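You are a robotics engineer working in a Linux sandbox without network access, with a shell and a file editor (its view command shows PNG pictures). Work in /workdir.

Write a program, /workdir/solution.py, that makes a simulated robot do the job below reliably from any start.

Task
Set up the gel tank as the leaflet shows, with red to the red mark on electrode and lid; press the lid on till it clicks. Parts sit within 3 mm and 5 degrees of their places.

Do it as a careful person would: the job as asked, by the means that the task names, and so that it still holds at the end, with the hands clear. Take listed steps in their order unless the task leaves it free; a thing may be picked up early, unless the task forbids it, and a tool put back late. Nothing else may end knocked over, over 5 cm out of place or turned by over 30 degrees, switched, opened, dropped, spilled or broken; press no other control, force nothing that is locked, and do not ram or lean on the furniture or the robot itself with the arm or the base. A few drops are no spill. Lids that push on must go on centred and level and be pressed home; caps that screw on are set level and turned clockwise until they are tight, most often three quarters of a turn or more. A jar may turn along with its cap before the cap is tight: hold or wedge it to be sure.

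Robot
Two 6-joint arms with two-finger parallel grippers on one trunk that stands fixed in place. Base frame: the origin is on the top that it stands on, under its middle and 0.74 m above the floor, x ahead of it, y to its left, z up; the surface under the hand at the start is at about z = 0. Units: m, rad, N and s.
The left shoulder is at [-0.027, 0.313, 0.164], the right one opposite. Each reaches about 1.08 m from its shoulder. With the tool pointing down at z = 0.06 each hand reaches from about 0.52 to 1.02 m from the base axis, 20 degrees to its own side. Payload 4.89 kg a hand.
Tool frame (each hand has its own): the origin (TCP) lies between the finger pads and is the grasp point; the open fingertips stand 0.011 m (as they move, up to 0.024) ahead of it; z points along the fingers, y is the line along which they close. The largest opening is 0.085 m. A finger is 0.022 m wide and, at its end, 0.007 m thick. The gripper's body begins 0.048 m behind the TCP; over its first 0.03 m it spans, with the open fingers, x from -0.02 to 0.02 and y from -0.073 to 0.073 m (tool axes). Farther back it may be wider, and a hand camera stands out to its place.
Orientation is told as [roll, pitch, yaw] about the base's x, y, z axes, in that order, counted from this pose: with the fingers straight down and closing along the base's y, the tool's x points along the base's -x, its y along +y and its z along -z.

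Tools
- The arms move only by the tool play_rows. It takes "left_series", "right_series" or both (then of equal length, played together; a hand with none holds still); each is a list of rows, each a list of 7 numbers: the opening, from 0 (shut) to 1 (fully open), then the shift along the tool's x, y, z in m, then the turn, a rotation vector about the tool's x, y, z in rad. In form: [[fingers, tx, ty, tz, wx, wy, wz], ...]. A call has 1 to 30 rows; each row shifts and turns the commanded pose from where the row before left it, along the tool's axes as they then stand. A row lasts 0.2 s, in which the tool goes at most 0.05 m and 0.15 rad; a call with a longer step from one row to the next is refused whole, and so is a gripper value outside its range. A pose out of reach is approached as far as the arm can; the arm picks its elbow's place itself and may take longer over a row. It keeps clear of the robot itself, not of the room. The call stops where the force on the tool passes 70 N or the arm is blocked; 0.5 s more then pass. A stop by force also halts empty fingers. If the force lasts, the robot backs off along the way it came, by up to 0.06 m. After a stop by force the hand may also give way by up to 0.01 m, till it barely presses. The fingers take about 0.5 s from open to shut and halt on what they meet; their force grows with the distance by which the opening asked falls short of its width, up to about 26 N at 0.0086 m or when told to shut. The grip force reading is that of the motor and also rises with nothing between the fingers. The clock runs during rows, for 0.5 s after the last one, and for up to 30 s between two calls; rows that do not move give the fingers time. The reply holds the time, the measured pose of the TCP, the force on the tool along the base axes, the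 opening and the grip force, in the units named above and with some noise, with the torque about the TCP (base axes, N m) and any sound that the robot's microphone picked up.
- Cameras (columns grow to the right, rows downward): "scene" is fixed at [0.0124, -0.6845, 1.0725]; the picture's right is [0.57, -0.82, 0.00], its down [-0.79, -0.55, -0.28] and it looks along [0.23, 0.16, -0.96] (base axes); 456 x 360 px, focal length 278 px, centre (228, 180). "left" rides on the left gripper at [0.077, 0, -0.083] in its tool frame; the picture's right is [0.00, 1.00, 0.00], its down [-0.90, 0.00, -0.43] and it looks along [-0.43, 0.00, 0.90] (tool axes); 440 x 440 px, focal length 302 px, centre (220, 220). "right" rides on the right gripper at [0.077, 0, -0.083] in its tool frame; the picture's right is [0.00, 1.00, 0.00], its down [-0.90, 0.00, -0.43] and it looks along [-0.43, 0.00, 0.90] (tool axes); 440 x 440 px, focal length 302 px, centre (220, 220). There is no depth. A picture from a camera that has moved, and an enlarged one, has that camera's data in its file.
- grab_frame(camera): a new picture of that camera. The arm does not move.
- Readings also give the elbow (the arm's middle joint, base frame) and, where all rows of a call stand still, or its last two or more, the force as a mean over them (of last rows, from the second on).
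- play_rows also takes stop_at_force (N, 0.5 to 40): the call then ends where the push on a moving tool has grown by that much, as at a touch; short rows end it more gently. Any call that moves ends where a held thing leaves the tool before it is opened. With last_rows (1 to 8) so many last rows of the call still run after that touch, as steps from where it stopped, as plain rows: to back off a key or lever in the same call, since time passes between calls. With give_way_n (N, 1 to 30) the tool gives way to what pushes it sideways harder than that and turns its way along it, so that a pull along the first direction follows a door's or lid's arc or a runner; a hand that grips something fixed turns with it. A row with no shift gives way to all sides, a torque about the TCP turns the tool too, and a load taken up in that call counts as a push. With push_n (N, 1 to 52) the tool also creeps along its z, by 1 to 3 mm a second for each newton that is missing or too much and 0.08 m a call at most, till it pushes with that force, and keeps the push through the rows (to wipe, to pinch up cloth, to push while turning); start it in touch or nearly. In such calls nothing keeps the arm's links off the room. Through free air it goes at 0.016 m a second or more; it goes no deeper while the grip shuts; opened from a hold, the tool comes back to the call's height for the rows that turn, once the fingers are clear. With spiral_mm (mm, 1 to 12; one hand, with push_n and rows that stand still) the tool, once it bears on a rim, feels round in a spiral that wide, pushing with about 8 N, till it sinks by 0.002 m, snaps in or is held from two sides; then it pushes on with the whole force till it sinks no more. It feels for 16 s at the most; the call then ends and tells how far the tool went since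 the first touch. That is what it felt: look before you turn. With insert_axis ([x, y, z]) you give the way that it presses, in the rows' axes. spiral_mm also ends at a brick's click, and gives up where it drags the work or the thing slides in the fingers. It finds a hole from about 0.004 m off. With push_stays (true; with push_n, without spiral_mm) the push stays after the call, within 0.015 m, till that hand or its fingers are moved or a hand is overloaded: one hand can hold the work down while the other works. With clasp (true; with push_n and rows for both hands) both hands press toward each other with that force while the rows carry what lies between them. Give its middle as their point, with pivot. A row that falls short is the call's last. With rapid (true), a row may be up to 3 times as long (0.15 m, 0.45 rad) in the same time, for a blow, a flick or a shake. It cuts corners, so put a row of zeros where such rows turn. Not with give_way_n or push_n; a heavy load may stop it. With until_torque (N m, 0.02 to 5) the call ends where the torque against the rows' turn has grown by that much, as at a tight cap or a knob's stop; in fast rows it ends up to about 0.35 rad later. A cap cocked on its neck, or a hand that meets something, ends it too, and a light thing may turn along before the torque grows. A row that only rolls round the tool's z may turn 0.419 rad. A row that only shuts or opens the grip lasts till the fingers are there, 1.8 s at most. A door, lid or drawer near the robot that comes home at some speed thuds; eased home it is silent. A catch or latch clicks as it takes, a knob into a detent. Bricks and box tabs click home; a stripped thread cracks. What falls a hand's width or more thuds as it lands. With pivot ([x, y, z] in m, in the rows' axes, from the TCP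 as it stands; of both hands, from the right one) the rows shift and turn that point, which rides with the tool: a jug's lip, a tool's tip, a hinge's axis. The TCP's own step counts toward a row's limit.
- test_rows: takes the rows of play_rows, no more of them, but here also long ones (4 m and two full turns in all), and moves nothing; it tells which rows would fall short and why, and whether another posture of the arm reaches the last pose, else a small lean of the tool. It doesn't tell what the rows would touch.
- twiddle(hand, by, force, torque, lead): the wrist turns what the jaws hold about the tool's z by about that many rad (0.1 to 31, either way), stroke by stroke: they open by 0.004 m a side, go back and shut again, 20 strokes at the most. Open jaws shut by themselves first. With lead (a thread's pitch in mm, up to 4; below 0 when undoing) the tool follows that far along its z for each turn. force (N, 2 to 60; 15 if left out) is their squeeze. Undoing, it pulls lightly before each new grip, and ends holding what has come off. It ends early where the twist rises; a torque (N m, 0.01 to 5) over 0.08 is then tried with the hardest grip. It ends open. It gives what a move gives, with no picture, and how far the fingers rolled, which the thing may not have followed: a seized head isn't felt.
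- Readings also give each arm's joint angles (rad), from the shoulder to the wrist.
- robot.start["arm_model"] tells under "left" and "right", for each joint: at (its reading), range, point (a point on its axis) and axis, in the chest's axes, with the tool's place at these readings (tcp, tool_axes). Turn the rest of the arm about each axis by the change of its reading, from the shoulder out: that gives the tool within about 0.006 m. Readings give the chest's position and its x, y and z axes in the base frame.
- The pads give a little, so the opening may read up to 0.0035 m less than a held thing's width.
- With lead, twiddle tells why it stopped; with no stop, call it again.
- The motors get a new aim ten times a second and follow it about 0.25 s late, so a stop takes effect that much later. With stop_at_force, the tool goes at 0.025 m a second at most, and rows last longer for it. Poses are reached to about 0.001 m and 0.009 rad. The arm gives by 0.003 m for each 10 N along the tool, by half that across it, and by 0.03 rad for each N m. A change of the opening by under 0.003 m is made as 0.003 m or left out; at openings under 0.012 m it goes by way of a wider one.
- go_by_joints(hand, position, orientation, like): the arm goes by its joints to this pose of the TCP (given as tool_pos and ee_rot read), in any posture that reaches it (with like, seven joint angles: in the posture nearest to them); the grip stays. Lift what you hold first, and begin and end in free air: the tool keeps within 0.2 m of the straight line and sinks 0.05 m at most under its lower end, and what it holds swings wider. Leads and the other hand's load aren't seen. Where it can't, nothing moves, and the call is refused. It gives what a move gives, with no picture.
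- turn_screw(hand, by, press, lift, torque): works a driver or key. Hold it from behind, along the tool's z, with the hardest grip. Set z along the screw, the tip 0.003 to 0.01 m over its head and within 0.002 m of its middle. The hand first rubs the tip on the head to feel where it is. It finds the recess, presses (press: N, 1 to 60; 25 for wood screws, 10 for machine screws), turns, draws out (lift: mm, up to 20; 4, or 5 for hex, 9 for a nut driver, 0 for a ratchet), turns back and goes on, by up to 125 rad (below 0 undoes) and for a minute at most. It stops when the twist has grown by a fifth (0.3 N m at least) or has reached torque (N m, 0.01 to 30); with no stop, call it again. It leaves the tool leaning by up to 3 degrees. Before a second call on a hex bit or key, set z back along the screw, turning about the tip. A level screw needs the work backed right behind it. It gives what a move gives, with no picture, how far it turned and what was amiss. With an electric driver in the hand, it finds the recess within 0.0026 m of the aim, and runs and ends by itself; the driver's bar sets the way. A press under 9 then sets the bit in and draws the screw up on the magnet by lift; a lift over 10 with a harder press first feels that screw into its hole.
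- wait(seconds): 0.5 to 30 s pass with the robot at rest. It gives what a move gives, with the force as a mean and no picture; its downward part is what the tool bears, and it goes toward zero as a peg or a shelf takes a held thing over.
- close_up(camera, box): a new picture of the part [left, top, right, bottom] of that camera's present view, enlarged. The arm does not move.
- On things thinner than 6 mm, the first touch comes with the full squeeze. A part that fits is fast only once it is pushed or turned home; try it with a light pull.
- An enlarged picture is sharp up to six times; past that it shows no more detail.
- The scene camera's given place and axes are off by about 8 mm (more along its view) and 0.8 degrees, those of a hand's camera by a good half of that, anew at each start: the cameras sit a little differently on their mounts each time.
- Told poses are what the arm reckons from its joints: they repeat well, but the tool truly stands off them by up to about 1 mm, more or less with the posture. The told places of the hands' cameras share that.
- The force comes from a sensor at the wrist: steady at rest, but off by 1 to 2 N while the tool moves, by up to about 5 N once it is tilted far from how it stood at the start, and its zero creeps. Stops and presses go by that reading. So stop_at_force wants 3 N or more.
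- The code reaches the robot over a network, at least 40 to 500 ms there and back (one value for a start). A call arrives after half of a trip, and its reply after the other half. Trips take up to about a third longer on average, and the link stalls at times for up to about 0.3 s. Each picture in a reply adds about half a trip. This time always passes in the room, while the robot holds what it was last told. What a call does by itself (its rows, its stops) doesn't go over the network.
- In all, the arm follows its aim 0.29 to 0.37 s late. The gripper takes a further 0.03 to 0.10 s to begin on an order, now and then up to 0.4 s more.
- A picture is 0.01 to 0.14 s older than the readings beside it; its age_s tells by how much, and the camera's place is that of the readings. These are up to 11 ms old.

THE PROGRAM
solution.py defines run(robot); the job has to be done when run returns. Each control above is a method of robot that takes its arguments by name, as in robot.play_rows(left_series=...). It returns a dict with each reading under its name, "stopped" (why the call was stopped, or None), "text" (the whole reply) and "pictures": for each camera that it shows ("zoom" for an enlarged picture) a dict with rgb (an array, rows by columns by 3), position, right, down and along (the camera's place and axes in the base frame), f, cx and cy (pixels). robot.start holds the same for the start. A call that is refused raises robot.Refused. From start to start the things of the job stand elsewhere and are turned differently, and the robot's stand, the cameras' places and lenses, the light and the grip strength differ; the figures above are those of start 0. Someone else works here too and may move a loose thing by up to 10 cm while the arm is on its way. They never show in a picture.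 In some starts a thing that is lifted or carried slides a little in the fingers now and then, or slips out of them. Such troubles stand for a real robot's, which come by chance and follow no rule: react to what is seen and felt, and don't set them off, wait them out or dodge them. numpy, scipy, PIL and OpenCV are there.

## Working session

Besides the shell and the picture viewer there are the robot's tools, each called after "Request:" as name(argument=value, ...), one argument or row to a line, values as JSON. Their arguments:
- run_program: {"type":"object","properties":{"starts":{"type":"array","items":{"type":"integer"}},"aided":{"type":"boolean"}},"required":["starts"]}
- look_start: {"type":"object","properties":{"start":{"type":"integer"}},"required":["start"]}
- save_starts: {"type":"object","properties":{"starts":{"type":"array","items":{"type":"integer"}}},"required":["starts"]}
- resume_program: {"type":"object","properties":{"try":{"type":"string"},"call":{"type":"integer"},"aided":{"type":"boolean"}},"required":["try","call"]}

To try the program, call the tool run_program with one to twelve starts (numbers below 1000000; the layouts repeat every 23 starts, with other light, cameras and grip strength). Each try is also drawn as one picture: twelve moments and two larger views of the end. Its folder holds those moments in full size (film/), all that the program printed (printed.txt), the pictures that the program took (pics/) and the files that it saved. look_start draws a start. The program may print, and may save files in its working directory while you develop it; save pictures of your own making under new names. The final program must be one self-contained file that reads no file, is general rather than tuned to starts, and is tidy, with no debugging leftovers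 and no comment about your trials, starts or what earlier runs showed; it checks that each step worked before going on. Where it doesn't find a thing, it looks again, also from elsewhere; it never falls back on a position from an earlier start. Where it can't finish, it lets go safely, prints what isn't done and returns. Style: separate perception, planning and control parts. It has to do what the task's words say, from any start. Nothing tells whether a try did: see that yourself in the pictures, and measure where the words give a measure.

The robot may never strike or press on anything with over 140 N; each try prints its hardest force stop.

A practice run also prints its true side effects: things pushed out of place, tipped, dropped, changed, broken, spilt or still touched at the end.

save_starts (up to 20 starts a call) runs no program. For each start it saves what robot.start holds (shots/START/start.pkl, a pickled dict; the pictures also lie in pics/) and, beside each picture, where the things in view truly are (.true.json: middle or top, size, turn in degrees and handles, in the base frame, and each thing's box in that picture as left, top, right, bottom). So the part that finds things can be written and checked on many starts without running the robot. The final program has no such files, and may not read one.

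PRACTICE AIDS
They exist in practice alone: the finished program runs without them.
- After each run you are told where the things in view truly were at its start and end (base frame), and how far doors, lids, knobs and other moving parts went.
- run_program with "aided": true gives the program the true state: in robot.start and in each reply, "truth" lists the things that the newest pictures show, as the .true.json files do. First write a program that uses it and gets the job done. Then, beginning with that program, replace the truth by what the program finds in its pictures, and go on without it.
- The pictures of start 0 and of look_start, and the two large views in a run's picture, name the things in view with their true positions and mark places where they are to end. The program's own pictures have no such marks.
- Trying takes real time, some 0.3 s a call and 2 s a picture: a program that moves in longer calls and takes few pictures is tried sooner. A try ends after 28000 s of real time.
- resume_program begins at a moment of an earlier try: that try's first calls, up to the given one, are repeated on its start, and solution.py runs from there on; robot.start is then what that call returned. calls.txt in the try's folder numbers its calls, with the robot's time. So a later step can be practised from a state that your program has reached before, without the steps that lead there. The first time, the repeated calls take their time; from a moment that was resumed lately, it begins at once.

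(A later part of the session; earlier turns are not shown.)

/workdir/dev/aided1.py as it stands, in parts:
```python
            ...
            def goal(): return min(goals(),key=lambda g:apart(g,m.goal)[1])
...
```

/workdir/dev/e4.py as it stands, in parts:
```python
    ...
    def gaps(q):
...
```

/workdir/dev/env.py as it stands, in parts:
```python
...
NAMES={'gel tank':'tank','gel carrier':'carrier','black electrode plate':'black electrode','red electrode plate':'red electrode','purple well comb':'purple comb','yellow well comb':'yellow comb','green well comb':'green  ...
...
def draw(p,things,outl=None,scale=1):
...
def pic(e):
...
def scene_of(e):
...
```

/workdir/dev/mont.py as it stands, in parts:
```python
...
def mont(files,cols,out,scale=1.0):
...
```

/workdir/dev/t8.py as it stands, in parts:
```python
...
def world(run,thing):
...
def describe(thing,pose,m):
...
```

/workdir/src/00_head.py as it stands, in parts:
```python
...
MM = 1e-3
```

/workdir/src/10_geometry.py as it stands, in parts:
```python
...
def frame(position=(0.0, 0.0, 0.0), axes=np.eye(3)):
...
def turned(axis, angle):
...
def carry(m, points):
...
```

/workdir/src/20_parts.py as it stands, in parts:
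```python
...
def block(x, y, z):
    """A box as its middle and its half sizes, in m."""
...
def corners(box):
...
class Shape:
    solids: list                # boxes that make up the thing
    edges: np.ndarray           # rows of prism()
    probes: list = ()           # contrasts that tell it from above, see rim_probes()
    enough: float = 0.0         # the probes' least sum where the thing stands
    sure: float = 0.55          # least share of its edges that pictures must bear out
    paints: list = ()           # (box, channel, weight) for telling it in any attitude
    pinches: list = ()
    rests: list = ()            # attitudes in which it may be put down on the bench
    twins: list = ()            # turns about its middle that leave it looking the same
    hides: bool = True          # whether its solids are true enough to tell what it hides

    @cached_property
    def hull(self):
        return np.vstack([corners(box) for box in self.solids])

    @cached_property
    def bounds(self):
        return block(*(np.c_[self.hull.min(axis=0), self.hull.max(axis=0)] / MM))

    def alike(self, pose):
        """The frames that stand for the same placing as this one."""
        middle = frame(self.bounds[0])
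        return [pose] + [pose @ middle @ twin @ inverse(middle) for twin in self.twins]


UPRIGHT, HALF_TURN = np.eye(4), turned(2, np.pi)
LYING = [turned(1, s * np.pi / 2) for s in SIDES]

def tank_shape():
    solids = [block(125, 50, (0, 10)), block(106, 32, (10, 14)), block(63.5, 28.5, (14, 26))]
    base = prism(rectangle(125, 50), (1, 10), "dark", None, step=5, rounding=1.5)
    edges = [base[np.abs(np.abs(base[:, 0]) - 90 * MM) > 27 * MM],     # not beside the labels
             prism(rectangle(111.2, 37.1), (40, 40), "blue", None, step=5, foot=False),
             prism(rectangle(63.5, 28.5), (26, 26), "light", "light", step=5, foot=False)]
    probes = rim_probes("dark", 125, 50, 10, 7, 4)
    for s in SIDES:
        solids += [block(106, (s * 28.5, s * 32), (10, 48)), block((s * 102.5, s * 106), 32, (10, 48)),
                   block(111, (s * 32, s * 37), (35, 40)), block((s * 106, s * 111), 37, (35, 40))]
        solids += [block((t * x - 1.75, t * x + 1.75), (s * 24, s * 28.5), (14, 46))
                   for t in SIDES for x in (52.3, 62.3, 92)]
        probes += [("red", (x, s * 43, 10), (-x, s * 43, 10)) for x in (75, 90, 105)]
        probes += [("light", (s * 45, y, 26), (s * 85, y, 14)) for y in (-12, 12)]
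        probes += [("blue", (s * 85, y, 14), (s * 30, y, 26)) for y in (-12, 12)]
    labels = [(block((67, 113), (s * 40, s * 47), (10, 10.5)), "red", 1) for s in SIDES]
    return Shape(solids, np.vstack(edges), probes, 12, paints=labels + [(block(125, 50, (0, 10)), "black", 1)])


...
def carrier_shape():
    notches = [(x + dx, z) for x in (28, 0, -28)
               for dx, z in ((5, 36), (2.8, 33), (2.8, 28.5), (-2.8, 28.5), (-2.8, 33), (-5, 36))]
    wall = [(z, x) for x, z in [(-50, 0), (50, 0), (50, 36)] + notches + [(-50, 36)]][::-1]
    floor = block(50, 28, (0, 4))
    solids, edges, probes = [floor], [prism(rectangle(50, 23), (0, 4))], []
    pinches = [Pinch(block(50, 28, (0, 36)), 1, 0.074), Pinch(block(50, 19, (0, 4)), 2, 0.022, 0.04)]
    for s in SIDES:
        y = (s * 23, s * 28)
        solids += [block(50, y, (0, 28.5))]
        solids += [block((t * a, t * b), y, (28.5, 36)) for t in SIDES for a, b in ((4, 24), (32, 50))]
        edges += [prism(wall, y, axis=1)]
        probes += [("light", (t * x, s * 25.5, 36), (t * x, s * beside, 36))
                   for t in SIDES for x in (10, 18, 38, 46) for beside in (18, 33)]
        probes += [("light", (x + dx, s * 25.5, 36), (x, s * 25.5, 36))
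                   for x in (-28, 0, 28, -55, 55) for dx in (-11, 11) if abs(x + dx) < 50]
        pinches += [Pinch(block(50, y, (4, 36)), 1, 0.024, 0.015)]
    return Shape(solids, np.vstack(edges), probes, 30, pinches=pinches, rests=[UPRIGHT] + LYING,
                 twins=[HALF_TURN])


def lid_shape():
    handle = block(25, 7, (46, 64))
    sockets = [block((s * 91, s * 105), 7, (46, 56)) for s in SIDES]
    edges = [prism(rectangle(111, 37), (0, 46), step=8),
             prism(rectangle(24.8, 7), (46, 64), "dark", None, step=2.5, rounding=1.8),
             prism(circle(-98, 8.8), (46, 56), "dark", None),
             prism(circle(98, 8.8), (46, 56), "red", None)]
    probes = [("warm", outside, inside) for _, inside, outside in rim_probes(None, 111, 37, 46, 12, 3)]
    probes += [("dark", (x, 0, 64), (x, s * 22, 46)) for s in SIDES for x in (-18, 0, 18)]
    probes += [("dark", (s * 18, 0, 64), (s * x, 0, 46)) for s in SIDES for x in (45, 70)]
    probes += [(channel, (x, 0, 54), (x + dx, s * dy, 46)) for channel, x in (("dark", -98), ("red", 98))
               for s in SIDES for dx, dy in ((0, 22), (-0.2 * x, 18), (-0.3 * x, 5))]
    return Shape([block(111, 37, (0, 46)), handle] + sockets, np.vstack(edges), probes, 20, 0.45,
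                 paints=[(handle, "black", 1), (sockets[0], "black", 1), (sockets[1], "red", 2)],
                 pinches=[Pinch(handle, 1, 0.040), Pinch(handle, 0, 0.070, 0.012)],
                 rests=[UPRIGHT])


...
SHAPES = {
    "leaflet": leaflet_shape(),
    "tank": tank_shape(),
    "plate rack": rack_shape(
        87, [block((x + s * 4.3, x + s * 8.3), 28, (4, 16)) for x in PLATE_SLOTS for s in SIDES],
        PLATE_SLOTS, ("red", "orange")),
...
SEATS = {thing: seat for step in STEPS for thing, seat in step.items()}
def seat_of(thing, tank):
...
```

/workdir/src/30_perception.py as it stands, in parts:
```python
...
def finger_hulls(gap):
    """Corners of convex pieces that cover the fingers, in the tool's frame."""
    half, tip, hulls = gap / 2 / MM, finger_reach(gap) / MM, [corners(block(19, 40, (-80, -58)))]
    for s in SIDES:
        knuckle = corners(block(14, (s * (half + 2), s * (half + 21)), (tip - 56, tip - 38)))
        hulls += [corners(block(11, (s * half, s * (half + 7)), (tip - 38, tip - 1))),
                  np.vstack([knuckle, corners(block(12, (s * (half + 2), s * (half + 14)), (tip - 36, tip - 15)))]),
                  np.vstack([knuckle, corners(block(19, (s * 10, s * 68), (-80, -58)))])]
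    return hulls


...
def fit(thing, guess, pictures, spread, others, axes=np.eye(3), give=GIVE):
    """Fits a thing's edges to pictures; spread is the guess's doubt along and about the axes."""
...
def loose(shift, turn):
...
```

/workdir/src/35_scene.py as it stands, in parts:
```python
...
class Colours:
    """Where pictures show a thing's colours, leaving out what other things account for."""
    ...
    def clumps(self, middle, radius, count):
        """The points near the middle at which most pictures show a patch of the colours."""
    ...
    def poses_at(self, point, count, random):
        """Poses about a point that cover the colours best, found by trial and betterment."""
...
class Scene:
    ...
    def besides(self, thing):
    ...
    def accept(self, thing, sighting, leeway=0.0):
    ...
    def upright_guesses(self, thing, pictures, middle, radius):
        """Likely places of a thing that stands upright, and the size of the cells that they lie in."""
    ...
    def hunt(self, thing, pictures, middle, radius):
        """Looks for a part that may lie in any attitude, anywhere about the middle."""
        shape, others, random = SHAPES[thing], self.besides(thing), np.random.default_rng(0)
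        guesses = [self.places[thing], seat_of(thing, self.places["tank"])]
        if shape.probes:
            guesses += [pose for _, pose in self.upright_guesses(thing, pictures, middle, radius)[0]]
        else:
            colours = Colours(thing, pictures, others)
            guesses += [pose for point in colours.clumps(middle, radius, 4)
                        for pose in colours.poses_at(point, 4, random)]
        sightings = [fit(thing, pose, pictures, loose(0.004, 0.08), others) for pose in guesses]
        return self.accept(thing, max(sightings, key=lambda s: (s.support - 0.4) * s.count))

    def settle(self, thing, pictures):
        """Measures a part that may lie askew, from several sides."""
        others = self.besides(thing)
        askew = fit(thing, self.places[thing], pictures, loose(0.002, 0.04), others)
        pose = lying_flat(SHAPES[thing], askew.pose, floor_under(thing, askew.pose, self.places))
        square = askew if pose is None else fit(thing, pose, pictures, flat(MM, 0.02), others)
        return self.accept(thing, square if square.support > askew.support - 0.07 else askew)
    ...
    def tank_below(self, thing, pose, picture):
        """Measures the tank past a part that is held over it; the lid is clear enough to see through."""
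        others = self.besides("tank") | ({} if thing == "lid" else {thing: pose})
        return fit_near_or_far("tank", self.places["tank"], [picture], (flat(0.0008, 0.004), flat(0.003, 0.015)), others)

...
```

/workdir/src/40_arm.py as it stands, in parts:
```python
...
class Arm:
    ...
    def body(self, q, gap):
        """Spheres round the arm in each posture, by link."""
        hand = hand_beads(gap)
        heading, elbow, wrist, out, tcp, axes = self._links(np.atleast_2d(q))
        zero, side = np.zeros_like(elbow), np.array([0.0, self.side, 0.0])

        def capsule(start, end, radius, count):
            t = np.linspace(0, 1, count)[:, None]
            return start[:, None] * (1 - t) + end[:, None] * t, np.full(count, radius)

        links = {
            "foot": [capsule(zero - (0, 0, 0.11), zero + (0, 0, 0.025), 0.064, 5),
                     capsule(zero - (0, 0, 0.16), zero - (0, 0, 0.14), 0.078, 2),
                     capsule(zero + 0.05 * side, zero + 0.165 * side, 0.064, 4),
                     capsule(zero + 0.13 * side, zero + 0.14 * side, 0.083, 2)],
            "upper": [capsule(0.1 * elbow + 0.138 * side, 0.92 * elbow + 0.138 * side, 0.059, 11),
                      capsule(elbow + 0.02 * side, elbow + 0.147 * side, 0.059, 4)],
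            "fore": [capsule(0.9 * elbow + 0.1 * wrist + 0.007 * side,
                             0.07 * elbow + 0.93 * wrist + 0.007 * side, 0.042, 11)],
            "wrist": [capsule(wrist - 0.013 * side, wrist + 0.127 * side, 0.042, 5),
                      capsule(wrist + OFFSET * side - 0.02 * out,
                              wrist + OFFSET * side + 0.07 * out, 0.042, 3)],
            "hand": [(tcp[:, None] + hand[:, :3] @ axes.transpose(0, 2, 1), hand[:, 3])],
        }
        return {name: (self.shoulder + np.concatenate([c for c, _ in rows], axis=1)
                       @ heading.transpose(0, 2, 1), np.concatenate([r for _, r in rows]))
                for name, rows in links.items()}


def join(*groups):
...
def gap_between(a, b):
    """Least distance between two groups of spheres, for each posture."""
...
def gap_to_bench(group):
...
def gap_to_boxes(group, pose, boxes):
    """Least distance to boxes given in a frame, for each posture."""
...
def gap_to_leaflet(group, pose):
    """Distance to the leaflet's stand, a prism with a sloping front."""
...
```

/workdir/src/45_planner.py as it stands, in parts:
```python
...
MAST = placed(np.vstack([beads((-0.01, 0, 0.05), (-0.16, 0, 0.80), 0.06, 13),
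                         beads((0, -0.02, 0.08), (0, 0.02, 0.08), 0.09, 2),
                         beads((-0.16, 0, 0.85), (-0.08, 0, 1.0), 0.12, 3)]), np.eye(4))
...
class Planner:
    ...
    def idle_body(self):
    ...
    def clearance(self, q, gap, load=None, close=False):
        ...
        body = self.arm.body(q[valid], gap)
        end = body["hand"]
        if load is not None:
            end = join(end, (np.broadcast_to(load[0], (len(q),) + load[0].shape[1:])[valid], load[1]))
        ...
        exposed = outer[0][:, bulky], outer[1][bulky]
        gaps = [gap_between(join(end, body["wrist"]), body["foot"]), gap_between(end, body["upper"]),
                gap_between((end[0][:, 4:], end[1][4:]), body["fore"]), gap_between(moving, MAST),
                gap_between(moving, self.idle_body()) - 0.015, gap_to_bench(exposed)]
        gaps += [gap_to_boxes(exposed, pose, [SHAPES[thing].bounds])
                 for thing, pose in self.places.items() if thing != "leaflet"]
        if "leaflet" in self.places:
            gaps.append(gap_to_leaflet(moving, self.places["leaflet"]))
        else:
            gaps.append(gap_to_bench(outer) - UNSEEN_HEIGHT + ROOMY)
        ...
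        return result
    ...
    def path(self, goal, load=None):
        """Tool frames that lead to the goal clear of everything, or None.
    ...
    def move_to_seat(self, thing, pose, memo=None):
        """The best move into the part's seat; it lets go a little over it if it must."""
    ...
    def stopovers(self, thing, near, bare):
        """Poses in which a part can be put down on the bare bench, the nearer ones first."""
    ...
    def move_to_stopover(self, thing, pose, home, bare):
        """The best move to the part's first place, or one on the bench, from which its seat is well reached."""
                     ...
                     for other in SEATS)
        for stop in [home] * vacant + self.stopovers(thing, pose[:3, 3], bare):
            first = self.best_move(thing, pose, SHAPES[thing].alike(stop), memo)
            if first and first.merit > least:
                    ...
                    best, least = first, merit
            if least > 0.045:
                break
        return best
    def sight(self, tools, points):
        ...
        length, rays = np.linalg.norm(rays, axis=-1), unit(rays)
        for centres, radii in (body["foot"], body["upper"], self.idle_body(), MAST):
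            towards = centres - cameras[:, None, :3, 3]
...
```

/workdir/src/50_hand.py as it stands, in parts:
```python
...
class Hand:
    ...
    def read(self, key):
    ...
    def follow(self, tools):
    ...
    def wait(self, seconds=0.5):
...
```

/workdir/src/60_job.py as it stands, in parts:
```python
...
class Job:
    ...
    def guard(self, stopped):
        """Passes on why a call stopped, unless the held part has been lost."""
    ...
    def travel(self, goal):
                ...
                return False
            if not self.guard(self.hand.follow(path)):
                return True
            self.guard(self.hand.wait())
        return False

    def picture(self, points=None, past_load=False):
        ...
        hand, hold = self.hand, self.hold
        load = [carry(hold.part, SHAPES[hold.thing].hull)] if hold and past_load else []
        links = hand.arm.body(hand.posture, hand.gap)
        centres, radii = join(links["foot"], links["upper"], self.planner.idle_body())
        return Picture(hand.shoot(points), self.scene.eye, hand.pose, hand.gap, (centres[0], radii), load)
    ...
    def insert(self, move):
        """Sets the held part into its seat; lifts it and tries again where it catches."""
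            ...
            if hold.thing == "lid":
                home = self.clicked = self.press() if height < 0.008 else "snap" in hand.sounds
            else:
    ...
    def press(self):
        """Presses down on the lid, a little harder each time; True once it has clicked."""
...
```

View /workdir/dev/m.png

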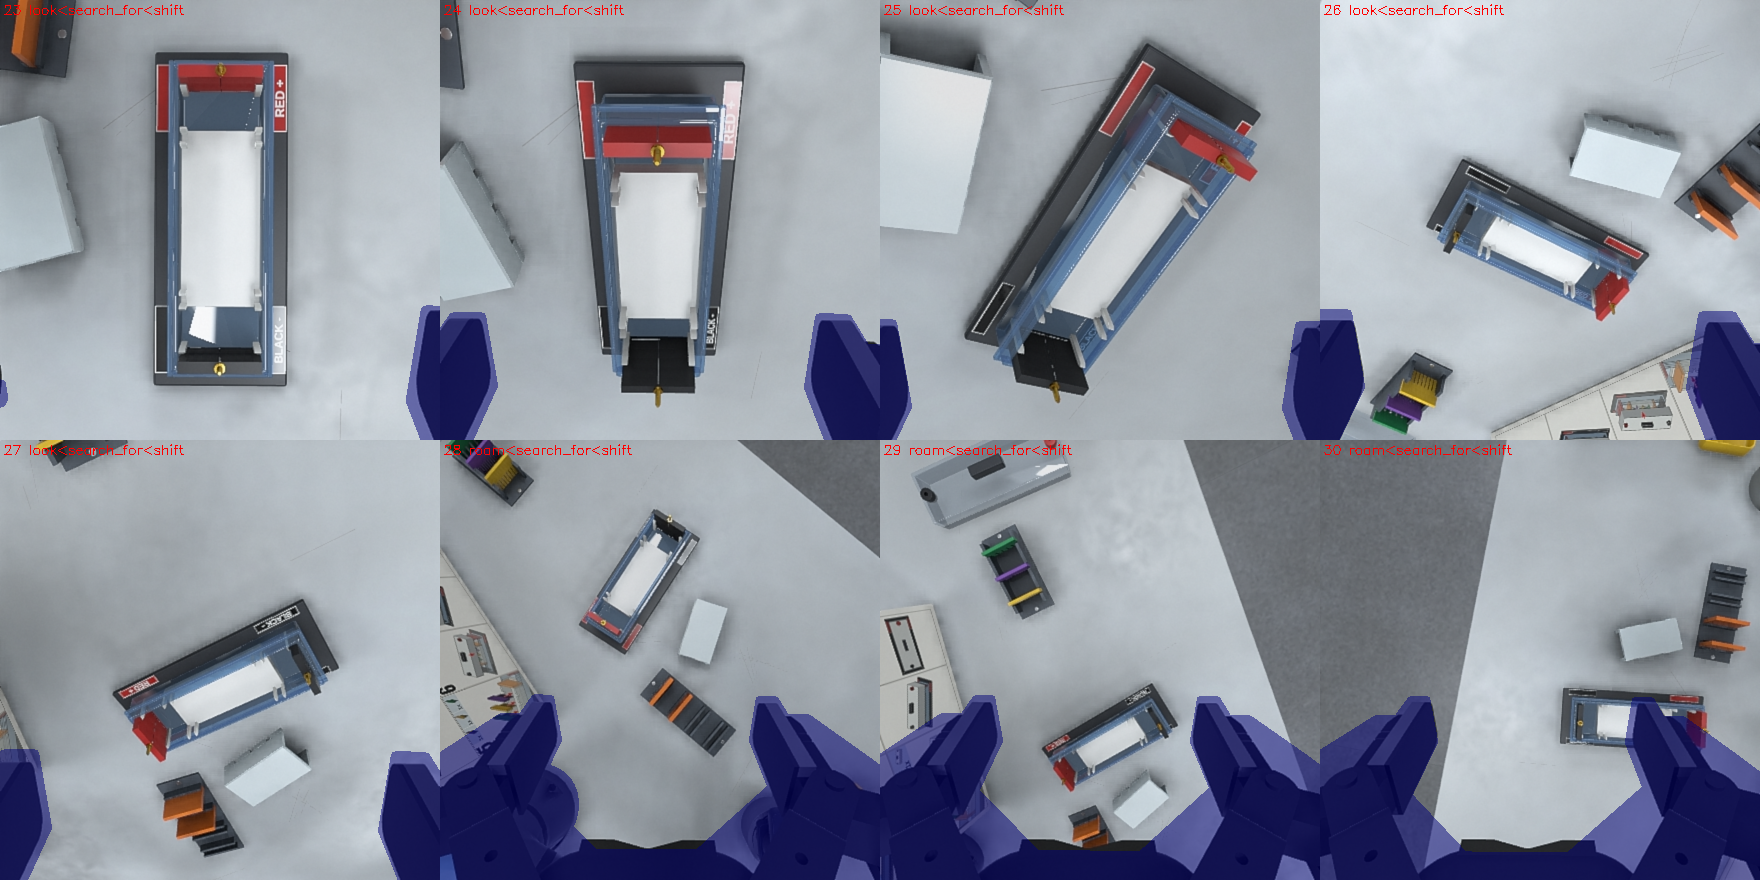

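```bash
cd /workdir; export OMP_NUM_THREADS=1 OPENBLAS_NUM_THREADS=1; cat > dev/e.py <<'E'
import sys;sys.path.insert(0,'/workdir/dev');from sub import sub
sub('30_perception.py','[corners(block(19, 40, (-80, -58)))]','[corners(block(20, 40, (-80, -54)))]')
# shapes
sub('20_parts.py','''    hides: bool = True          # whether its solids are true enough to tell what it hides
''','''    falls: list = ()            # other attitudes that a first look may take for the same
    hides: bool = True          # whether its solids are true enough to tell what it hides
    clear: bool = False         # whether the tank shows through it
''')
sub('20_parts.py','''    return Shape(solids, np.vstack(edges), probes, 30, pinches=pinches, rests=[UPRIGHT] + LYING,
                 twins=[HALF_TURN])
''','''    falls = [rolled(np.pi, 18)] + [frame((0, y * MM, 10 * MM)) @ rolled(s * np.pi / 2, 18)
                                   for s in SIDES for y in (-9, 9)]
    return Shape(solids, np.vstack(edges), probes, 30, pinches=pinches, rests=[UPRIGHT] + LYING,
                 twins=[HALF_TURN], falls=falls)
''')
sub('20_parts.py','''                 rests=[UPRIGHT])
''','''                 rests=[UPRIGHT], falls=[rolled(a, 53) for a in np.radians(np.arange(-120, 121, 15))], clear=True)
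''')
sub('20_parts.py','''def tank_shape():''','''def rolled(angle, height):
    """A turn about a line along x at a height."""
    return frame((0, 0, height * MM)) @ turned(0, angle) @ frame((0, 0, -height * MM))


def tank_shape():''')
sub('35_scene.py','''        guesses = [self.places[thing], seat_of(thing, self.places["tank"])]
        if shape.probes:
            guesses += [pose for _, pose in self.upright_guesses(thing, pictures, middle, radius)[0]]
        else:
            colours = Colours(thing, pictures, others)
            guesses += [pose for point in colours.clumps(middle, radius, 4)
                        for pose in colours.poses_at(point, 4, random)]
        sightings = [fit(thing, pose, pictures, loose(0.004, 0.08), others) for pose in guesses]
        return self.accept(thing, max(sightings, key=lambda s: (s.support - 0.4) * s.count))
''','''        guesses = [self.places[thing], seat_of(thing, self.places["tank"])]

        def ranked(poses):
            sightings = (fit(thing, pose, pictures, loose(0.004, 0.08), others) for pose in poses)
            return sorted(sightings, key=lambda sighting: (0.2 - sighting.support) * sighting.count ** 0.5)

        if shape.probes:
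            guesses += [pose for _, pose in self.upright_guesses(thing, pictures, middle, radius)[0]]
        if shape.paints:
            colours = Colours(thing, pictures, others)
            guesses += [pose for point in colours.clumps(middle, radius, 4)
                        for pose in colours.poses_at(point, 4, random)]
        best = ranked(guesses)[:3]
        best += ranked(sighting.pose @ fall for sighting in best for fall in shape.falls)
        return self.accept(thing, max(best, key=lambda sighting: (sighting.support - 0.4) * sighting.count))
''')
sub('35_scene.py','''        """Measures the tank past a part that is held over it; the lid is clear enough to see through."""
        others = self.besides("tank") | ({} if thing == "lid" else {thing: pose})
''','''        """Measures the tank past a part that is held over it."""
        others = self.besides("tank") | ({} if SHAPES[thing].clear else {thing: pose})
''')
sub('60_job.py','''        load = [carry(hold.part, SHAPES[hold.thing].hull)] if hold and past_load else []
''','''        masked = hold and past_load and not SHAPES[hold.thing].clear
        load = [carry(hold.part, SHAPES[hold.thing].hull)] if masked else []
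''')
sub('60_job.py','''self.press() if height < 0.008 else''','''self.press() if -0.005 < height < 0.008 else''')
# shoulder
sub('40_arm.py','''                     capsule(zero - (0, 0, 0.16), zero - (0, 0, 0.14), 0.078, 2),
                     capsule(zero + 0.05 * side, zero + 0.165 * side, 0.064, 4),
                     capsule(zero + 0.13 * side, zero + 0.14 * side, 0.083, 2)],
''','''                     capsule(zero - (0, 0, 0.16), zero - (0, 0, 0.14), 0.078, 2)],
            "shoulder": [capsule(zero + 0.05 * side, zero + 0.165 * side, 0.064, 4),
                         capsule(zero + 0.13 * side, zero + 0.14 * side, 0.083, 2)],
''')
sub('45_planner.py','''        gaps = [gap_between(join(end, body["wrist"]), body["foot"]), gap_between(end, body["upper"]),
                gap_between((end[0][:, 4:], end[1][4:]), body["fore"]), gap_between(moving, MAST),
                gap_between(moving, self.idle_body()) - 0.015, gap_to_bench(exposed)]
        gaps += [gap_to_boxes(exposed, pose, [SHAPES[thing].bounds])
                 for thing, pose in self.places.items() if thing != "leaflet"]
        if "leaflet" in self.places:
            gaps.append(gap_to_leaflet(moving, self.places["leaflet"]))
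''','''        gaps = [gap_between(join(end, body["wrist"]), join(body["foot"], body["shoulder"])),
                gap_between(end, body["upper"]), gap_between((end[0][:, 4:], end[1][4:]), body["fore"]),
                gap_between(moving, MAST), gap_between(moving, self.idle_body()) - 0.015, gap_to_bench(exposed)]
        exposed = join(exposed, body["shoulder"], body["upper"])
        gaps += [gap_to_boxes(exposed, pose, [SHAPES[thing].bounds])
                 for thing, pose in self.places.items() if thing != "leaflet"]
        if "leaflet" in self.places:
            gaps.append(gap_to_leaflet(join(moving, body["shoulder"]), self.places["leaflet"]))
''')
sub('45_planner.py','''in (body["foot"], body["upper"], self.idle_body(), MAST):''','''in (body["foot"], body["shoulder"], body["upper"], self.idle_body(), MAST):''')
sub('60_job.py','''join(links["foot"], links["upper"], self.planner.idle_body())''','''join(links["foot"], links["shoulder"], links["upper"], self.planner.idle_body())''')
sub('60_job.py','''            if not self.guard(self.hand.follow(path)):
                return True
            self.guard(self.hand.wait())
        return False
''','''            stopped = self.guard(self.hand.follow(path))
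            if not stopped:
                return True
            self.guard(self.hand.wait())
            if "blocked" in stopped or "force" in stopped:
                break
        return False
''')
E
python3 dev/e.py; grep -n '"foot"\|.foot.' dev/env.py src/*.py; grep -ho "STOP stopped[^F]*" runs/01[3-7]*/trace.txt | sed 's/row [0-9]*//; s/left\|right//' | cut -c1-110 | sort | uniq -c
cat > dev/t21.py <<'E'
UPTO=60;exec(open('/workdir/dev/env.py').read())
for run,thing,idx in (('017_start104','carrier',range(23,28)),('017_start100','lid',range(86,91))):
    L=load(run);idx=list(idx)
    for n in range(2,6):
        s=scene_of(L[idx[0]]);P=[pic(L[i]) for i in idx[:n]];t=time.time()
        mid=s.places[thing][:3,3]*(1,1,0)
        acc=s.accept
        def a(th,sg,*x): print('   ',round(sg.support,2),sg.count,end=' ');return acc(th,sg,*x)
        s.accept=a
        r=s.hunt(thing,P,mid,.22 if n<4 else .3)
        T=[t_ for i in idx for t_ in L[i]['truth'] if NAMES.get(t_['name'])==thing][0]
        p=s.places[thing];print(run,n,r,(carry(p,SHAPES[thing].bounds[0])-T['centre'])*1e3,np.degrees(np.arccos(p[2,2])),T['tilt'],'%.1fs'%(time.time()-t))
E
python3 dev/t21.py
```

```text
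dev/env.py:13:    B=join(b['foot'],b['upper'],*c.values())
src/20_parts.py:37:def prism(outline, extent, rim="any", crease="any", axis=2, step=3.0, foot=True, rounding=0.0):
src/20_parts.py:53:        for level, facing in ((high, 1), (low, -1))[:1 + foot]:
src/20_parts.py:124:             prism(rectangle(111.2, 37.1), (40, 40), "blue", None, step=5, foot=False),
src/20_parts.py:125:             prism(rectangle(63.5, 28.5), (26, 26), "light", "light", step=5, foot=False)]
src/20_parts.py:157:             prism(circle(0, 2), (54, 65.5), "yellow", None, step=2, foot=False)]
src/40_arm.py:117:            "foot": [capsule(zero - (0, 0, 0.11), zero + (0, 0, 0.025), 0.064, 5),
src/45_planner.py:139:        gaps = [gap_between(join(end, body["wrist"]), join(body["foot"], body["shoulder"])),
src/45_planner.py:345:            footprint = (*spot, 0.0) + carry(heading, rim * half)
src/45_planner.py:346:            if 0.27 < np.linalg.norm(spot - self.arm.shoulder[:2]) < 0.8 and bare(footprint).all() and all(
src/45_planner.py:347:                    gap_to_boxes((footprint[None], 0.0), place, [SHAPES[other].bounds])[0] > 0.005
src/45_planner.py:381:        for centres, radii in (body["foot"], body["shoulder"], body["upper"], self.idle_body(), MAST):
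src/60_job.py:83:        centres, radii = join(links["foot"], links["shoulder"], links["upper"], self.planner.idle_body())
      1 STOP stopped in  ( hand): the arm was blocked (forearm on something outside); the commanded pose is now t  
      1 STOP stopped in  ( hand): the arm was blocked (forearm on something outside); the commanded pose is now th  
      2 STOP stopped in  ( hand): the arm was blocked (upper arm on something outside); the commanded pose is now  
    159 STOP stopped in  ( hand): the force on the tool changed by as much as was asked; the commanded pose now   
      2 STOP stopped in  ( hand): the force on the tool changed by as much as was asked; the commanded pose now  snap 
    361 STOP stopped in  ( hand): the force on the tool changed by as much as was asked; the commanded pose now l  
      3 STOP stopped in  ( hand): the force on the tool changed by as much as was asked; the commanded pose now l snap
     62 STOP stopped in  ( hand): the force on the tool changed by as much as was asked; the commanded pose now li  
     21 STOP stopped in  ( hand): the held thing left the tool; the commanded pose is now the measured one  
     11 STOP stopped in  ( hand): the held thing left the tool; the commanded pose is now the measured one thud 
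    0.55 573 017_start104 2 True [ 1.6  10.45  2.54] 85.46101992145243 180 1.0s
    0.51 655 017_start104 3 False [ 98.6 104.4   0. ] 0.0 180 1.2s
    0.46 1054 017_start104 4 False [ 98.6 104.4   0. ] 0.0 180 1.8s
    0.48 1412 017_start104 5 False [ 98.6 104.4   0. ] 0.0 180 2.3s
    0.5 163 017_start100 2 True [-24.32  -9.99 -37.42] 164.20364596487943 25 3.0s
    0.84 517 017_start100 3 True [ 1.7  -0.54  1.62] 24.37369509884585 25 4.4s
    0.76 743 017_start100 4 True [ 1.62 -0.49  1.32] 24.333459135820267 25 6.4s
    0.71 971 017_start100 5 True [ 1.43 -0.17  1.5 ] 24.735710230097425 25 7.7s
```

```bash
cd /workdir; export OMP_NUM_THREADS=1 OPENBLAS_NUM_THREADS=1; git -C /workdir status 2>/dev/null | head -1; diff <(cat old/src_ctx7/*.py) <(cat src/*.py) | grep -c '^[<>]'; cat > dev/e.py <<'E'
import sys;sys.path.insert(0,'/workdir/dev');from sub import sub
sub('20_parts.py','''    return Shape(solids, np.vstack(edges), probes, 30, pinches=pinches, rests=[UPRIGHT] + LYING,
''','''    edges = np.vstack(edges)
    seams = np.hypot(np.abs(edges[:, 1]) - 23 * MM, edges[:, 2]) < 0.1 * MM
    return Shape(solids, edges[~seams], probes, 30, pinches=pinches, rests=[UPRIGHT] + LYING,
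''')
E
python3 dev/e.py; cat > dev/t21.py <<'E'
UPTO=60;exec(open('/workdir/dev/env.py').read())
ims=[]
for run,thing,idx in (('017_start104','carrier',range(23,28)),('017_start100','lid',range(86,91))):
    L=load(run);idx=list(idx)
    for n in range(2,6):
        s=scene_of(L[idx[0]]);P=[pic(L[i]) for i in idx[:n]];t=time.time()
        mid=s.places[thing][:3,3]*(1,1,0)
        acc=s.accept;got=[]
        def a(th,sg,*x): got.append(sg);return acc(th,sg,*x)
        s.accept=a
        r=s.hunt(thing,P,mid,.22 if n<4 else .3)
        T=[t_ for i in idx for t_ in L[i]['truth'] if NAMES.get(t_['name'])==thing][0]
        p=got[-1].pose;print(run,n,r,round(got[-1].support,2),got[-1].count,(carry(p,SHAPES[thing].bounds[0])-T['centre'])*1e3,np.degrees(np.arccos(p[2,2])).round(),T['tilt'],'%.1fs'%(time.time()-t))
    ims+=[draw(q,{thing:p}) if q.rgb.shape[0]==440 else cv2.resize(draw(q,{thing:p}),(440,440)) for q in P[1:5]]
mont(ims,4,'/workdir/dev/m.png')
E
python3 dev/t21.py
```

```text
68
017_start104 2 True 0.84 242 [-2.57  0.84 -0.81] 179.0 180 0.9s
017_start104 3 True 0.8 347 [-2.43  0.44 -1.45] 180.0 180 1.1s
017_start104 4 True 0.74 596 [-2.27  0.8  -0.7 ] 179.0 180 1.5s
017_start104 5 True 0.75 846 [-2.35  0.97 -0.38] 179.0 180 1.9s
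017_start100 2 True 0.5 163 [-24.32  -9.99 -37.42] 164.0 25 2.9s
017_start100 3 True 0.84 517 [ 1.7  -0.54  1.62] 24.0 25 4.2s
017_start100 4 True 0.76 743 [ 1.62 -0.49  1.32] 24.0 25 6.3s
017_start100 5 True 0.71 971 [ 1.43 -0.17  1.5 ] 25.0 25 7.5s
```

View /workdir/dev/m.png

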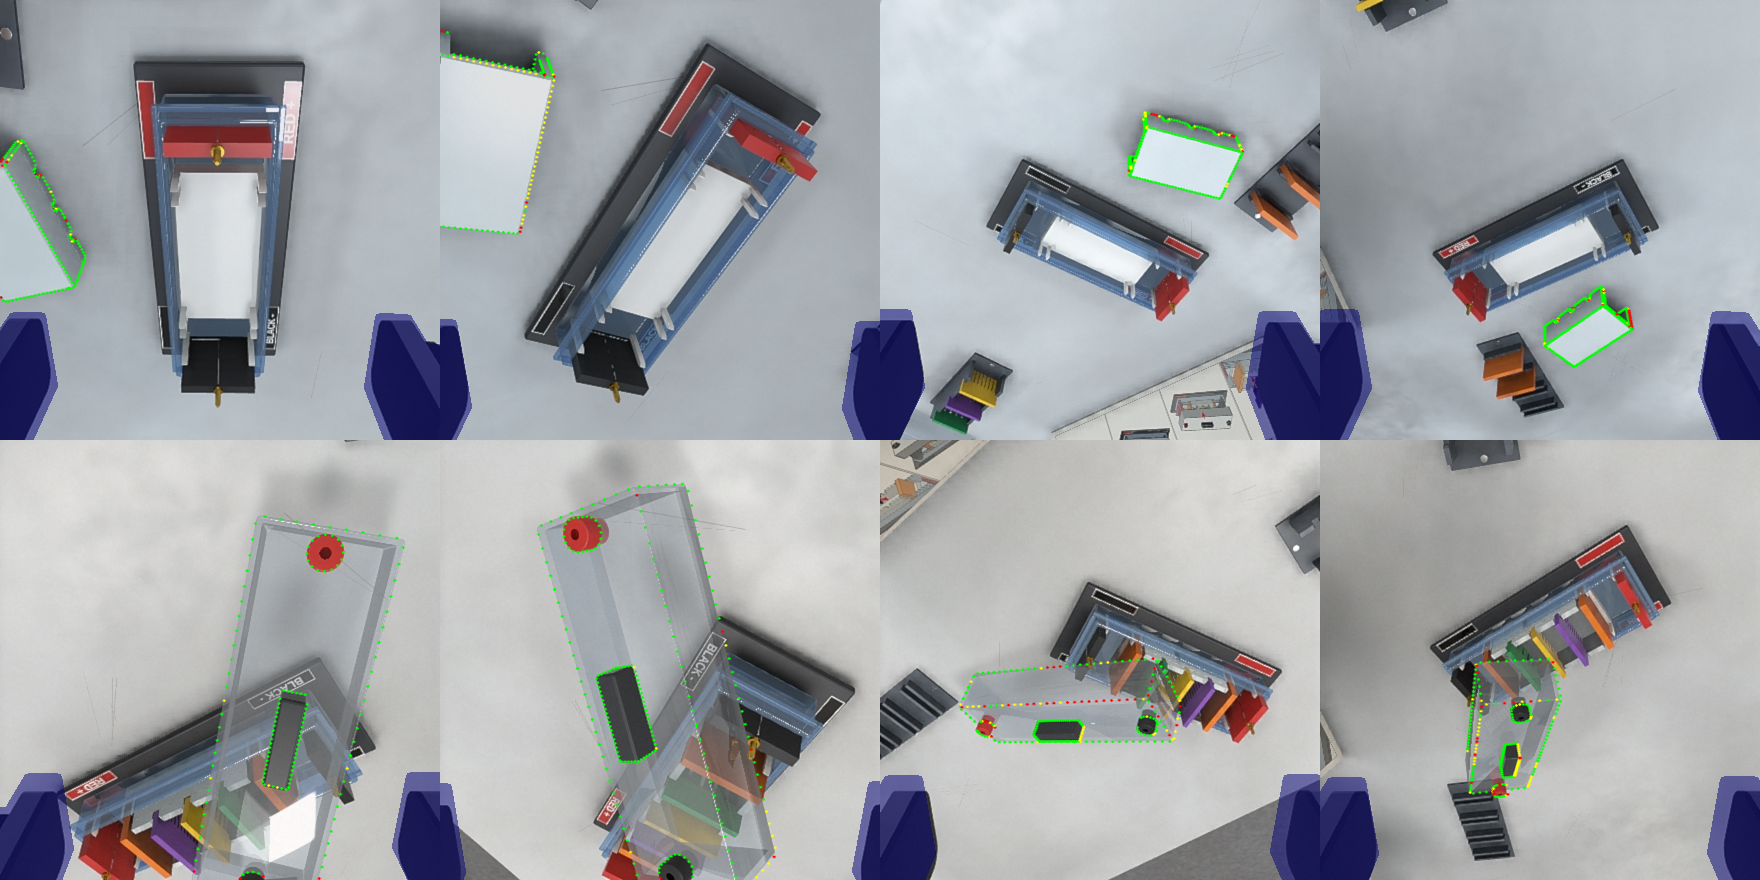

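```bash
cd /workdir; cat dev/t8.py; echo ------; cat dev/t14.py; echo -----; cat dev/t15.py
```

```text
# offline: planner on parts that lie on the bench, in scenes logged by real runs
UPTO=60;exec(open('/workdir/dev/env.py').read())
class R: pass
def put(h,q):
    h.readings=dict(h.readings);h.readings[h.name+'_joint angles']=np.insert(q,2,0);h.aim=h.arm.tools(q)[0]
def world(run,thing):
    L=load(run);i=int(run.split('start')[1]);r=R();r.start=pickle.load(open(f'/workdir/shots/{i}/start.pkl','rb'));job=Job(r)
    put(job.idle,job.idle.arm.drawn_up(job.idle.posture))
    e=[e for e in L if e['tag'].startswith('take')][0];job.places.update(e['places']);put(job.hand,job.hand.arm.postures(e['tool'])[0])
    for t in SEATS:
        if t==thing: break
        job.places[t]=seat_of(t,job.places['tank'])
    return job
def describe(thing,pose,m):
    if not m: return 'NONE'
    sh=SHAPES[thing];tl=lambda T:np.degrees(np.arccos(-(T@m.grasp)[2,2].clip(-1,1)))
    return '#%d m%.0f d%.0f t%.0f/%.0f'%(sh.pinches.index(m.pinch),m.merit*1e3,m.drop*1e3,tl(pose),tl(m.goal))
if __name__=='__main__':
  rs=np.random.default_rng(int(sys.argv[3]) if len(sys.argv)>3 else 0)
  for run in eval(sys.argv[1]):
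    for thing in eval(sys.argv[2]):
        job=world(run,thing);pl=job.planner;P=job.places;sh=SHAPES[thing];out=[]
        home=P[thing];a,b=P[thing][:3,3],P['tank'][:3,3]
        for k in range(3):
            t0=time.time();c=pl.stopovers(thing,a+(b-a)*rs.uniform(0,1),lambda p:np.ones(len(p),bool));c=[p for p in c if abs(p[2,2])<.5];pose=c[rs.integers(8)];P[thing]=pose
            m=pl.move_to_seat(thing,pose);s=describe(thing,pose,m)
            if not m:
                m=pl.move_to_stopover(thing,pose,home,lambda p:np.linalg.norm(p[:,:2]-pose[:2,3],axis=1)<.3);s='VIA '+describe(thing,pose,m)
                if m: s+=' -> '+describe(thing,m.goal,pl.move_to_seat(thing,m.goal))
            out.append(s+' (%.0fs)'%(time.time()-t0))
        print(run,thing,' | '.join(out),flush=True)
------
exec(open('/workdir/dev/t8.py').read().split("if __name__")[0])
for run,i,thing in (('016_start13',61,'yellow comb'),('016_start19',58,'purple comb'),('016_start12',64,'yellow comb')):
    job=world(run,thing);L=load(run);P=job.places;homes=dict([e for e in L if e['tag'].startswith('take')][0]['places']);P.update(L[i]['places']);pl=job.planner;seated=list(L[i]['seated'])
    bare=lambda p:np.linalg.norm(p[:,:2]-P['tank'][:2,3],axis=1)<.3
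    t0=time.time()
    while b:=pl.blocker(thing):
        o=seated.pop() if b in seated else b
        m=pl.move_to_seat(o,P[o]) if 'comb' in o and b not in L[i]['seated'] else pl.move_to_stopover(o,P[o],homes[o],bare)
        print(run,b,o,describe(o,P[o],m),apart(m.goal,homes[o]),time.time()-t0);P[o]=m.goal
    m=pl.move_to_seat(thing,P[thing]);print('direct',describe(thing,P[thing],m),time.time()-t0)
    m=pl.move_to_stopover(thing,P[thing],homes[thing],bare);print('stop',describe(thing,P[thing],m),m and describe(thing,m.goal,pl.move_to_seat(thing,m.goal)),time.time()-t0)
-----
exec(open('/workdir/dev/t8.py').read().split("if __name__")[0])
run,i,thing='016_start13',61,'yellow comb'
job=world(run,thing);L=load(run);P=job.places;P.update(L[i]['places']);pl=job.planner
s=scene_of(L[59]);print(s.settle(thing,[pic(L[k]) for k in (57,58,59)]));P[thing]=s.places[thing]
print(inverse(P['comb rack'])@P[thing]@frame(SHAPES[thing].bounds[0])*1e3,floor_under(thing,P[thing],P))
del P['green comb']
for pinch in SHAPES[thing].pinches:
    f=pl.fitting(thing,pinch,P[thing]);g=grasps_on(SHAPES[thing],pinch).frames[f];print(f.sum(),len(f))
    if len(g): print(np.sort(pl.room_at(thing,pinch,np.concatenate([g,g@HALF_TURN]),P[thing],LIFT))[::-1][:10]*1e3)
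del P['lid']
print([pl.fitting(thing,pinch,P[thing]).sum() for pinch in SHAPES[thing].pinches])
```

```bash
cd /workdir; export OMP_NUM_THREADS=1 OPENBLAS_NUM_THREADS=1; ls shots | tr '\n' ' '; sed -i "s|r.start=pickle.load(open(f'/workdir/shots/{i}/start.pkl','rb'))|r.start=pickle.load(open(f'/workdir/shots/{i%23}/start.pkl','rb'))|" dev/t8.py; cat > dev/t22.py <<'E'
exec(open('/workdir/dev/t8.py').read().split("if __name__")[0])
for run,thing,idx in (('017_start104','carrier',range(23,28)),('017_start100','lid',range(86,91))):
    job=world(run,thing);L=load(run);P=job.places;home=P[thing];idx=list(idx)
    s=scene_of(L[idx[0]]);s.hunt(thing,[pic(L[i]) for i in idx],s.places[thing][:3,3]*(1,1,0),.3);print(s.settle(thing,[pic(L[i]) for i in idx]))
    P.update(s.places);pl=job.planner;bare=lambda p:np.linalg.norm(p[:,:2]-P['tank'][:2,3],axis=1)<.3
    for variant in range(3 if thing=='carrier' else 1):
        if variant: P[thing]=s.places[thing]@rolled(np.pi,18)@SHAPES[thing].falls[2*variant]
        for k in range(4):
            t0=time.time();m=pl.move_to_seat(thing,P[thing])
            if m: print(run,'seat',describe(thing,P[thing],m));break
            m=pl.move_to_stopover(thing,P[thing],home,bare);print(run,'stop',describe(thing,P[thing],m),m and m.goal[2,:3],'%.0fs'%(time.time()-t0))
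            if not m: break
            P[thing]=m.goal
E
python3 dev/t22.py; cat > dev/t23.py <<'E'
exec(open('/workdir/dev/t8.py').read().split("if __name__")[0])
runs={}
for d in sorted(glob.glob('/workdir/runs/01[3-7]_start*/log.pkl')):
    n=d.split('/')[-2];runs[int(n.split('start')[1])%23]=n
for k in sorted(runs)[int(sys.argv[1])::2]:
    out=[]
    for thing in SEATS:
        job=world(runs[k],thing);pl=job.planner;P=job.places
        out.append(describe(thing,P[thing],pl.move_to_seat(thing,P[thing])).replace(' d0',''))
    print(k,' | '.join(out),flush=True)
E
(python3 dev/t23.py 0 >/tmp/a.txt & python3 dev/t23.py 1 >/tmp/b.txt; wait); sort -n /tmp/a.txt /tmp/b.txt
```

```text
0 1 10 11 12 13 14 15 16 17 18 19 2 20 21 22 23 24 25 26 27 28 29 3 30 31 32 33 34 35 36 37 38 39 4 40 41 42 43 44 45 48 5 52 53 6 61 7 8 9 True
017_start104 stop #0 m39 d0 t60/30 [-1. -0.  0.] 145s
017_start104 seat #0 m34 d0 t52/37
017_start104 stop #1 m6 d0 t45/45 [-1. -0.  0.] 109s
017_start104 seat #0 m29 d0 t60/30
017_start104 stop #1 m5 d0 t60/30 [-1.  0.  0.] 97s
017_start104 seat #0 m28 d0 t60/30
True
017_start100 seat #0 m51 d0 t31/8
0 #0 m58 t7/7 | #0 m69 t0/0 | #0 m47 t15/15 | #0 m62 t23/22 | #0 m67 t8/7 | #0 m64 t15/15 | #0 m65 t15/15 | #0 m66 t7/7 | #0 m65 t0/0
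1 #0 m70 t0/0 | #0 m70 t0/0 | #0 m68 t0/0 | #0 m71 t0/0 | #0 m71 t0/0 | #0 m65 t0/0 | #0 m67 t0/0 | #0 m62 t0/0 | #1 m19 t8/7
2 #0 m57 t23/22 | #0 m66 t8/7 | #0 m58 t0/0 | #0 m62 t23/22 | #0 m67 t8/7 | #0 m62 t23/22 | #0 m64 t15/15 | #0 m66 t15/15 | #1 m44 t15/15
3 #0 m70 t0/0 | #0 m70 t0/0 | #0 m68 t0/0 | #0 m71 t0/0 | #0 m71 t0/0 | #0 m72 t0/0 | #0 m72 t0/0 | #0 m72 t0/0 | #0 m69 t0/0
4 #0 m70 t0/0 | #0 m70 t0/0 | #0 m47 t0/0 | #0 m71 t0/0 | #0 m70 t0/0 | #0 m72 t0/0 | #0 m72 t0/0 | #0 m72 t0/0 | #0 m69 t0/0
5 #0 m70 t0/0 | #0 m70 t0/0 | #0 m55 t7/7 | #0 m70 t0/0 | #0 m69 t8/8 | #0 m72 t0/0 | #0 m72 t0/0 | #0 m61 t22/23 | #0 m60 t15/15
6 #0 m70 t0/0 | #0 m45 t15/15 | #0 m55 t23/22 | #0 m69 t0/0 | #0 m53 t38/37 | #0 m66 t8/7 | #0 m63 t15/15 | #0 m55 t22/22 | #0 m65 t7/7
7 #0 m70 t0/0 | #0 m63 t8/7 | #0 m63 t0/0 | #0 m72 t0/0 | #0 m66 t8/7 | #0 m69 t0/0 | #0 m68 t8/7 | #0 m68 t8/7 | #0 m69 t0/0
8 #0 m70 t0/0 | #0 m69 t0/0 | #0 m68 t0/0 | #0 m71 t0/0 | #0 m72 t0/0 | #0 m72 t0/0 | #0 m72 t0/0 | #0 m72 t0/0 | #0 m68 t0/0
9 #0 m69 t0/0 | #0 m70 t0/0 | #0 m59 t15/15 | #0 m70 t0/0 | #0 m71 t0/0 | #0 m72 t0/0 | #0 m72 t0/0 | #0 m72 t0/0 | #0 m59 t15/15
10 #0 m70 t0/0 | #0 m70 t0/0 | #0 m55 t23/22 | #0 m71 t0/0 | #0 m69 t0/0 | #0 m72 t0/0 | #0 m71 t0/0 | #0 m71 t0/0 | #0 m69 t0/0
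11 #0 m62 t8/8 | #0 m66 t0/0 | #0 m40 t0/0 | #0 m64 t15/15 | #0 m65 t15/15 | #0 m65 t15/15 | #0 m66 t7/8 | #0 m66 t7/8 | #0 m67 t0/0
12 #0 m70 t0/0 | #0 m70 t0/0 | #0 m68 t0/0 | #0 m72 t0/0 | #0 m70 t0/0 | #0 m72 t0/0 | #0 m72 t0/0 | #0 m72 t0/0 | #0 m69 t0/0
13 #0 m56 t23/23 | #0 m66 t8/8 | #2 m17 t8/8 | #0 m60 t23/23 | #0 m66 t8/8 | #0 m59 t30/30 | #0 m62 t23/23 | #0 m59 t30/30 | #1 m44 t22/23
14 #0 m70 t0/0 | #0 m70 t0/0 | #0 m68 t0/0 | #0 m72 t0/0 | #0 m71 t0/0 | #0 m72 t0/0 | #0 m72 t0/0 | #0 m72 t0/0 | #0 m70 t0/0
15 #0 m66 t8/8 | #0 m68 t0/0 | #0 m48 t23/23 | #0 m68 t8/8 | #0 m69 t8/8 | #0 m68 t8/8 | #0 m69 t8/8 | #0 m69 t8/8 | #0 m69 t0/0
16 #0 m70 t0/0 | #0 m70 t0/0 | #0 m68 t0/0 | #0 m71 t0/0 | #0 m72 t0/0 | #0 m68 t0/0 | #0 m70 t0/0 | #0 m67 t0/0 | #0 m57 t0/0
17 #0 m70 t0/0 | #0 m70 t0/0 | #0 m67 t0/0 | #0 m71 t0/0 | #0 m71 t0/0 | #0 m72 t0/0 | #0 m72 t0/0 | #0 m72 t0/0 | #0 m60 t0/0
18 #0 m70 t0/0 | #0 m70 t0/0 | #0 m68 t0/0 | #0 m72 t0/0 | #0 m72 t0/0 | #0 m72 t0/0 | #0 m72 t0/0 | #0 m71 t0/0 | #1 m53 t0/0
19 #0 m70 t0/0 | #0 m70 t0/0 | #0 m68 t0/0 | #0 m71 t0/0 | #0 m71 t0/0 | #0 m72 t0/0 | #0 m72 t0/0 | #0 m72 t0/0 | #0 m70 t0/0
20 #0 m70 t0/0 | #0 m70 t0/0 | #0 m68 t0/0 | #0 m72 t0/0 | #0 m69 t7/8 | #0 m72 t0/0 | #0 m72 t0/0 | #0 m59 t23/23 | #0 m69 t0/0
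21 #0 m70 t0/0 | #0 m70 t0/0 | #0 m68 t0/0 | #0 m71 t0/0 | #0 m71 t0/0 | #0 m72 t0/0 | #0 m72 t0/0 | #0 m72 t0/0 | #0 m69 t0/0
22 #0 m70 t0/0 | #0 m70 t0/0 | #0 m68 t0/0 | #0 m69 t8/8 | #0 m69 t8/8 | #0 m72 t0/0 | #0 m72 t0/0 | #0 m72 t0/0 | #0 m50 t8/8
```

```bash
cd /workdir; cat > dev/e.py <<'E'
import sys;sys.path.insert(0,'/workdir/dev');from sub import sub
sub('45_planner.py','''        for stop in [home] * vacant + self.stopovers(thing, pose[:3, 3], bare):
''','''        for count, stop in enumerate([home] * vacant + self.stopovers(thing, pose[:3, 3], bare)):
''')
sub('45_planner.py','''            if least > 0.045:
''','''            if least > 0.045 - 0.001 * count:
''')
E
python3 dev/e.py; grep -nE -B6 -A6 "OUT OF REACH|can't be brought|not where it was" runs/017_start105/trace.txt | cut -c1-190 | head -120
```

```text
184- 429.6      pic 58 look
185- 435.2      pic 59 look
186- 435.2      accept tank 0.91/263 moved 1.5mm 0.2deg err [-0.8 -0.3  0. ] yaw 99.2/100.0 tilt 0.0/0
187- 435.2      = True
188- 438.0    pic 60 look
189- 443.2    pic 61 look
190: 443.2     #191 play_rows  OUT OF REACH  F [-0.4  0.6  0.9] gap 0.0559
191: 451.4     #193 play_rows  OUT OF REACH  F [-0.4  0.5  0.6] gap 0.0559
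192- 453.9   NO TRAVEL to [ 232.5 -433.9  120.4] from [ 234.1 -433.4  131.1]
193: 453.9   !! Setback the red electrode can't be brought over its place
194- 453.9  > put_back #194
195- 462.6     #197 play_rows STOP stopped in row 16 (right hand): the force on the tool changed by as much as was asked; the commanded pose now   F [1.4 0.2 1.9] gap 0.0559
196- 471.3  > search_for red electrode #200
197- 474.3   pic 62 look
198- 477.5   pic 63 look
199- 477.5   > hunt red electrode #204
--
277- 692.0 > shift first gate #293
278- 692.0  > plan first gate #293
279- 692.0   = direct True pinch 0 merit 0.059 drop 0.0 tilt 23/23 tip [ 0.   4.6 23. ]
280- 692.0  > take first gate #293
281- 698.7   pic 84 take
282- 698.7   REJECT first gate 0.40/44 moved 0.9mm 0.4deg err [18.6 -0.2 -0.1] yaw 89.9/-90.0 tilt 0.0/0
283: 698.7   !! Setback the first gate is not where it was
284- 698.7  > put_back #295
285- 698.7  > search_for first gate #295
286- 702.1   pic 85 look
287- 705.3   pic 86 look
288- 705.3   > hunt first gate #299
289- 705.3    accept first gate 0.85/137 moved 48.0mm 179.5deg err [-1.5  0.2  1.4] yaw 89.9/-90.0 tilt 179.0/0
```

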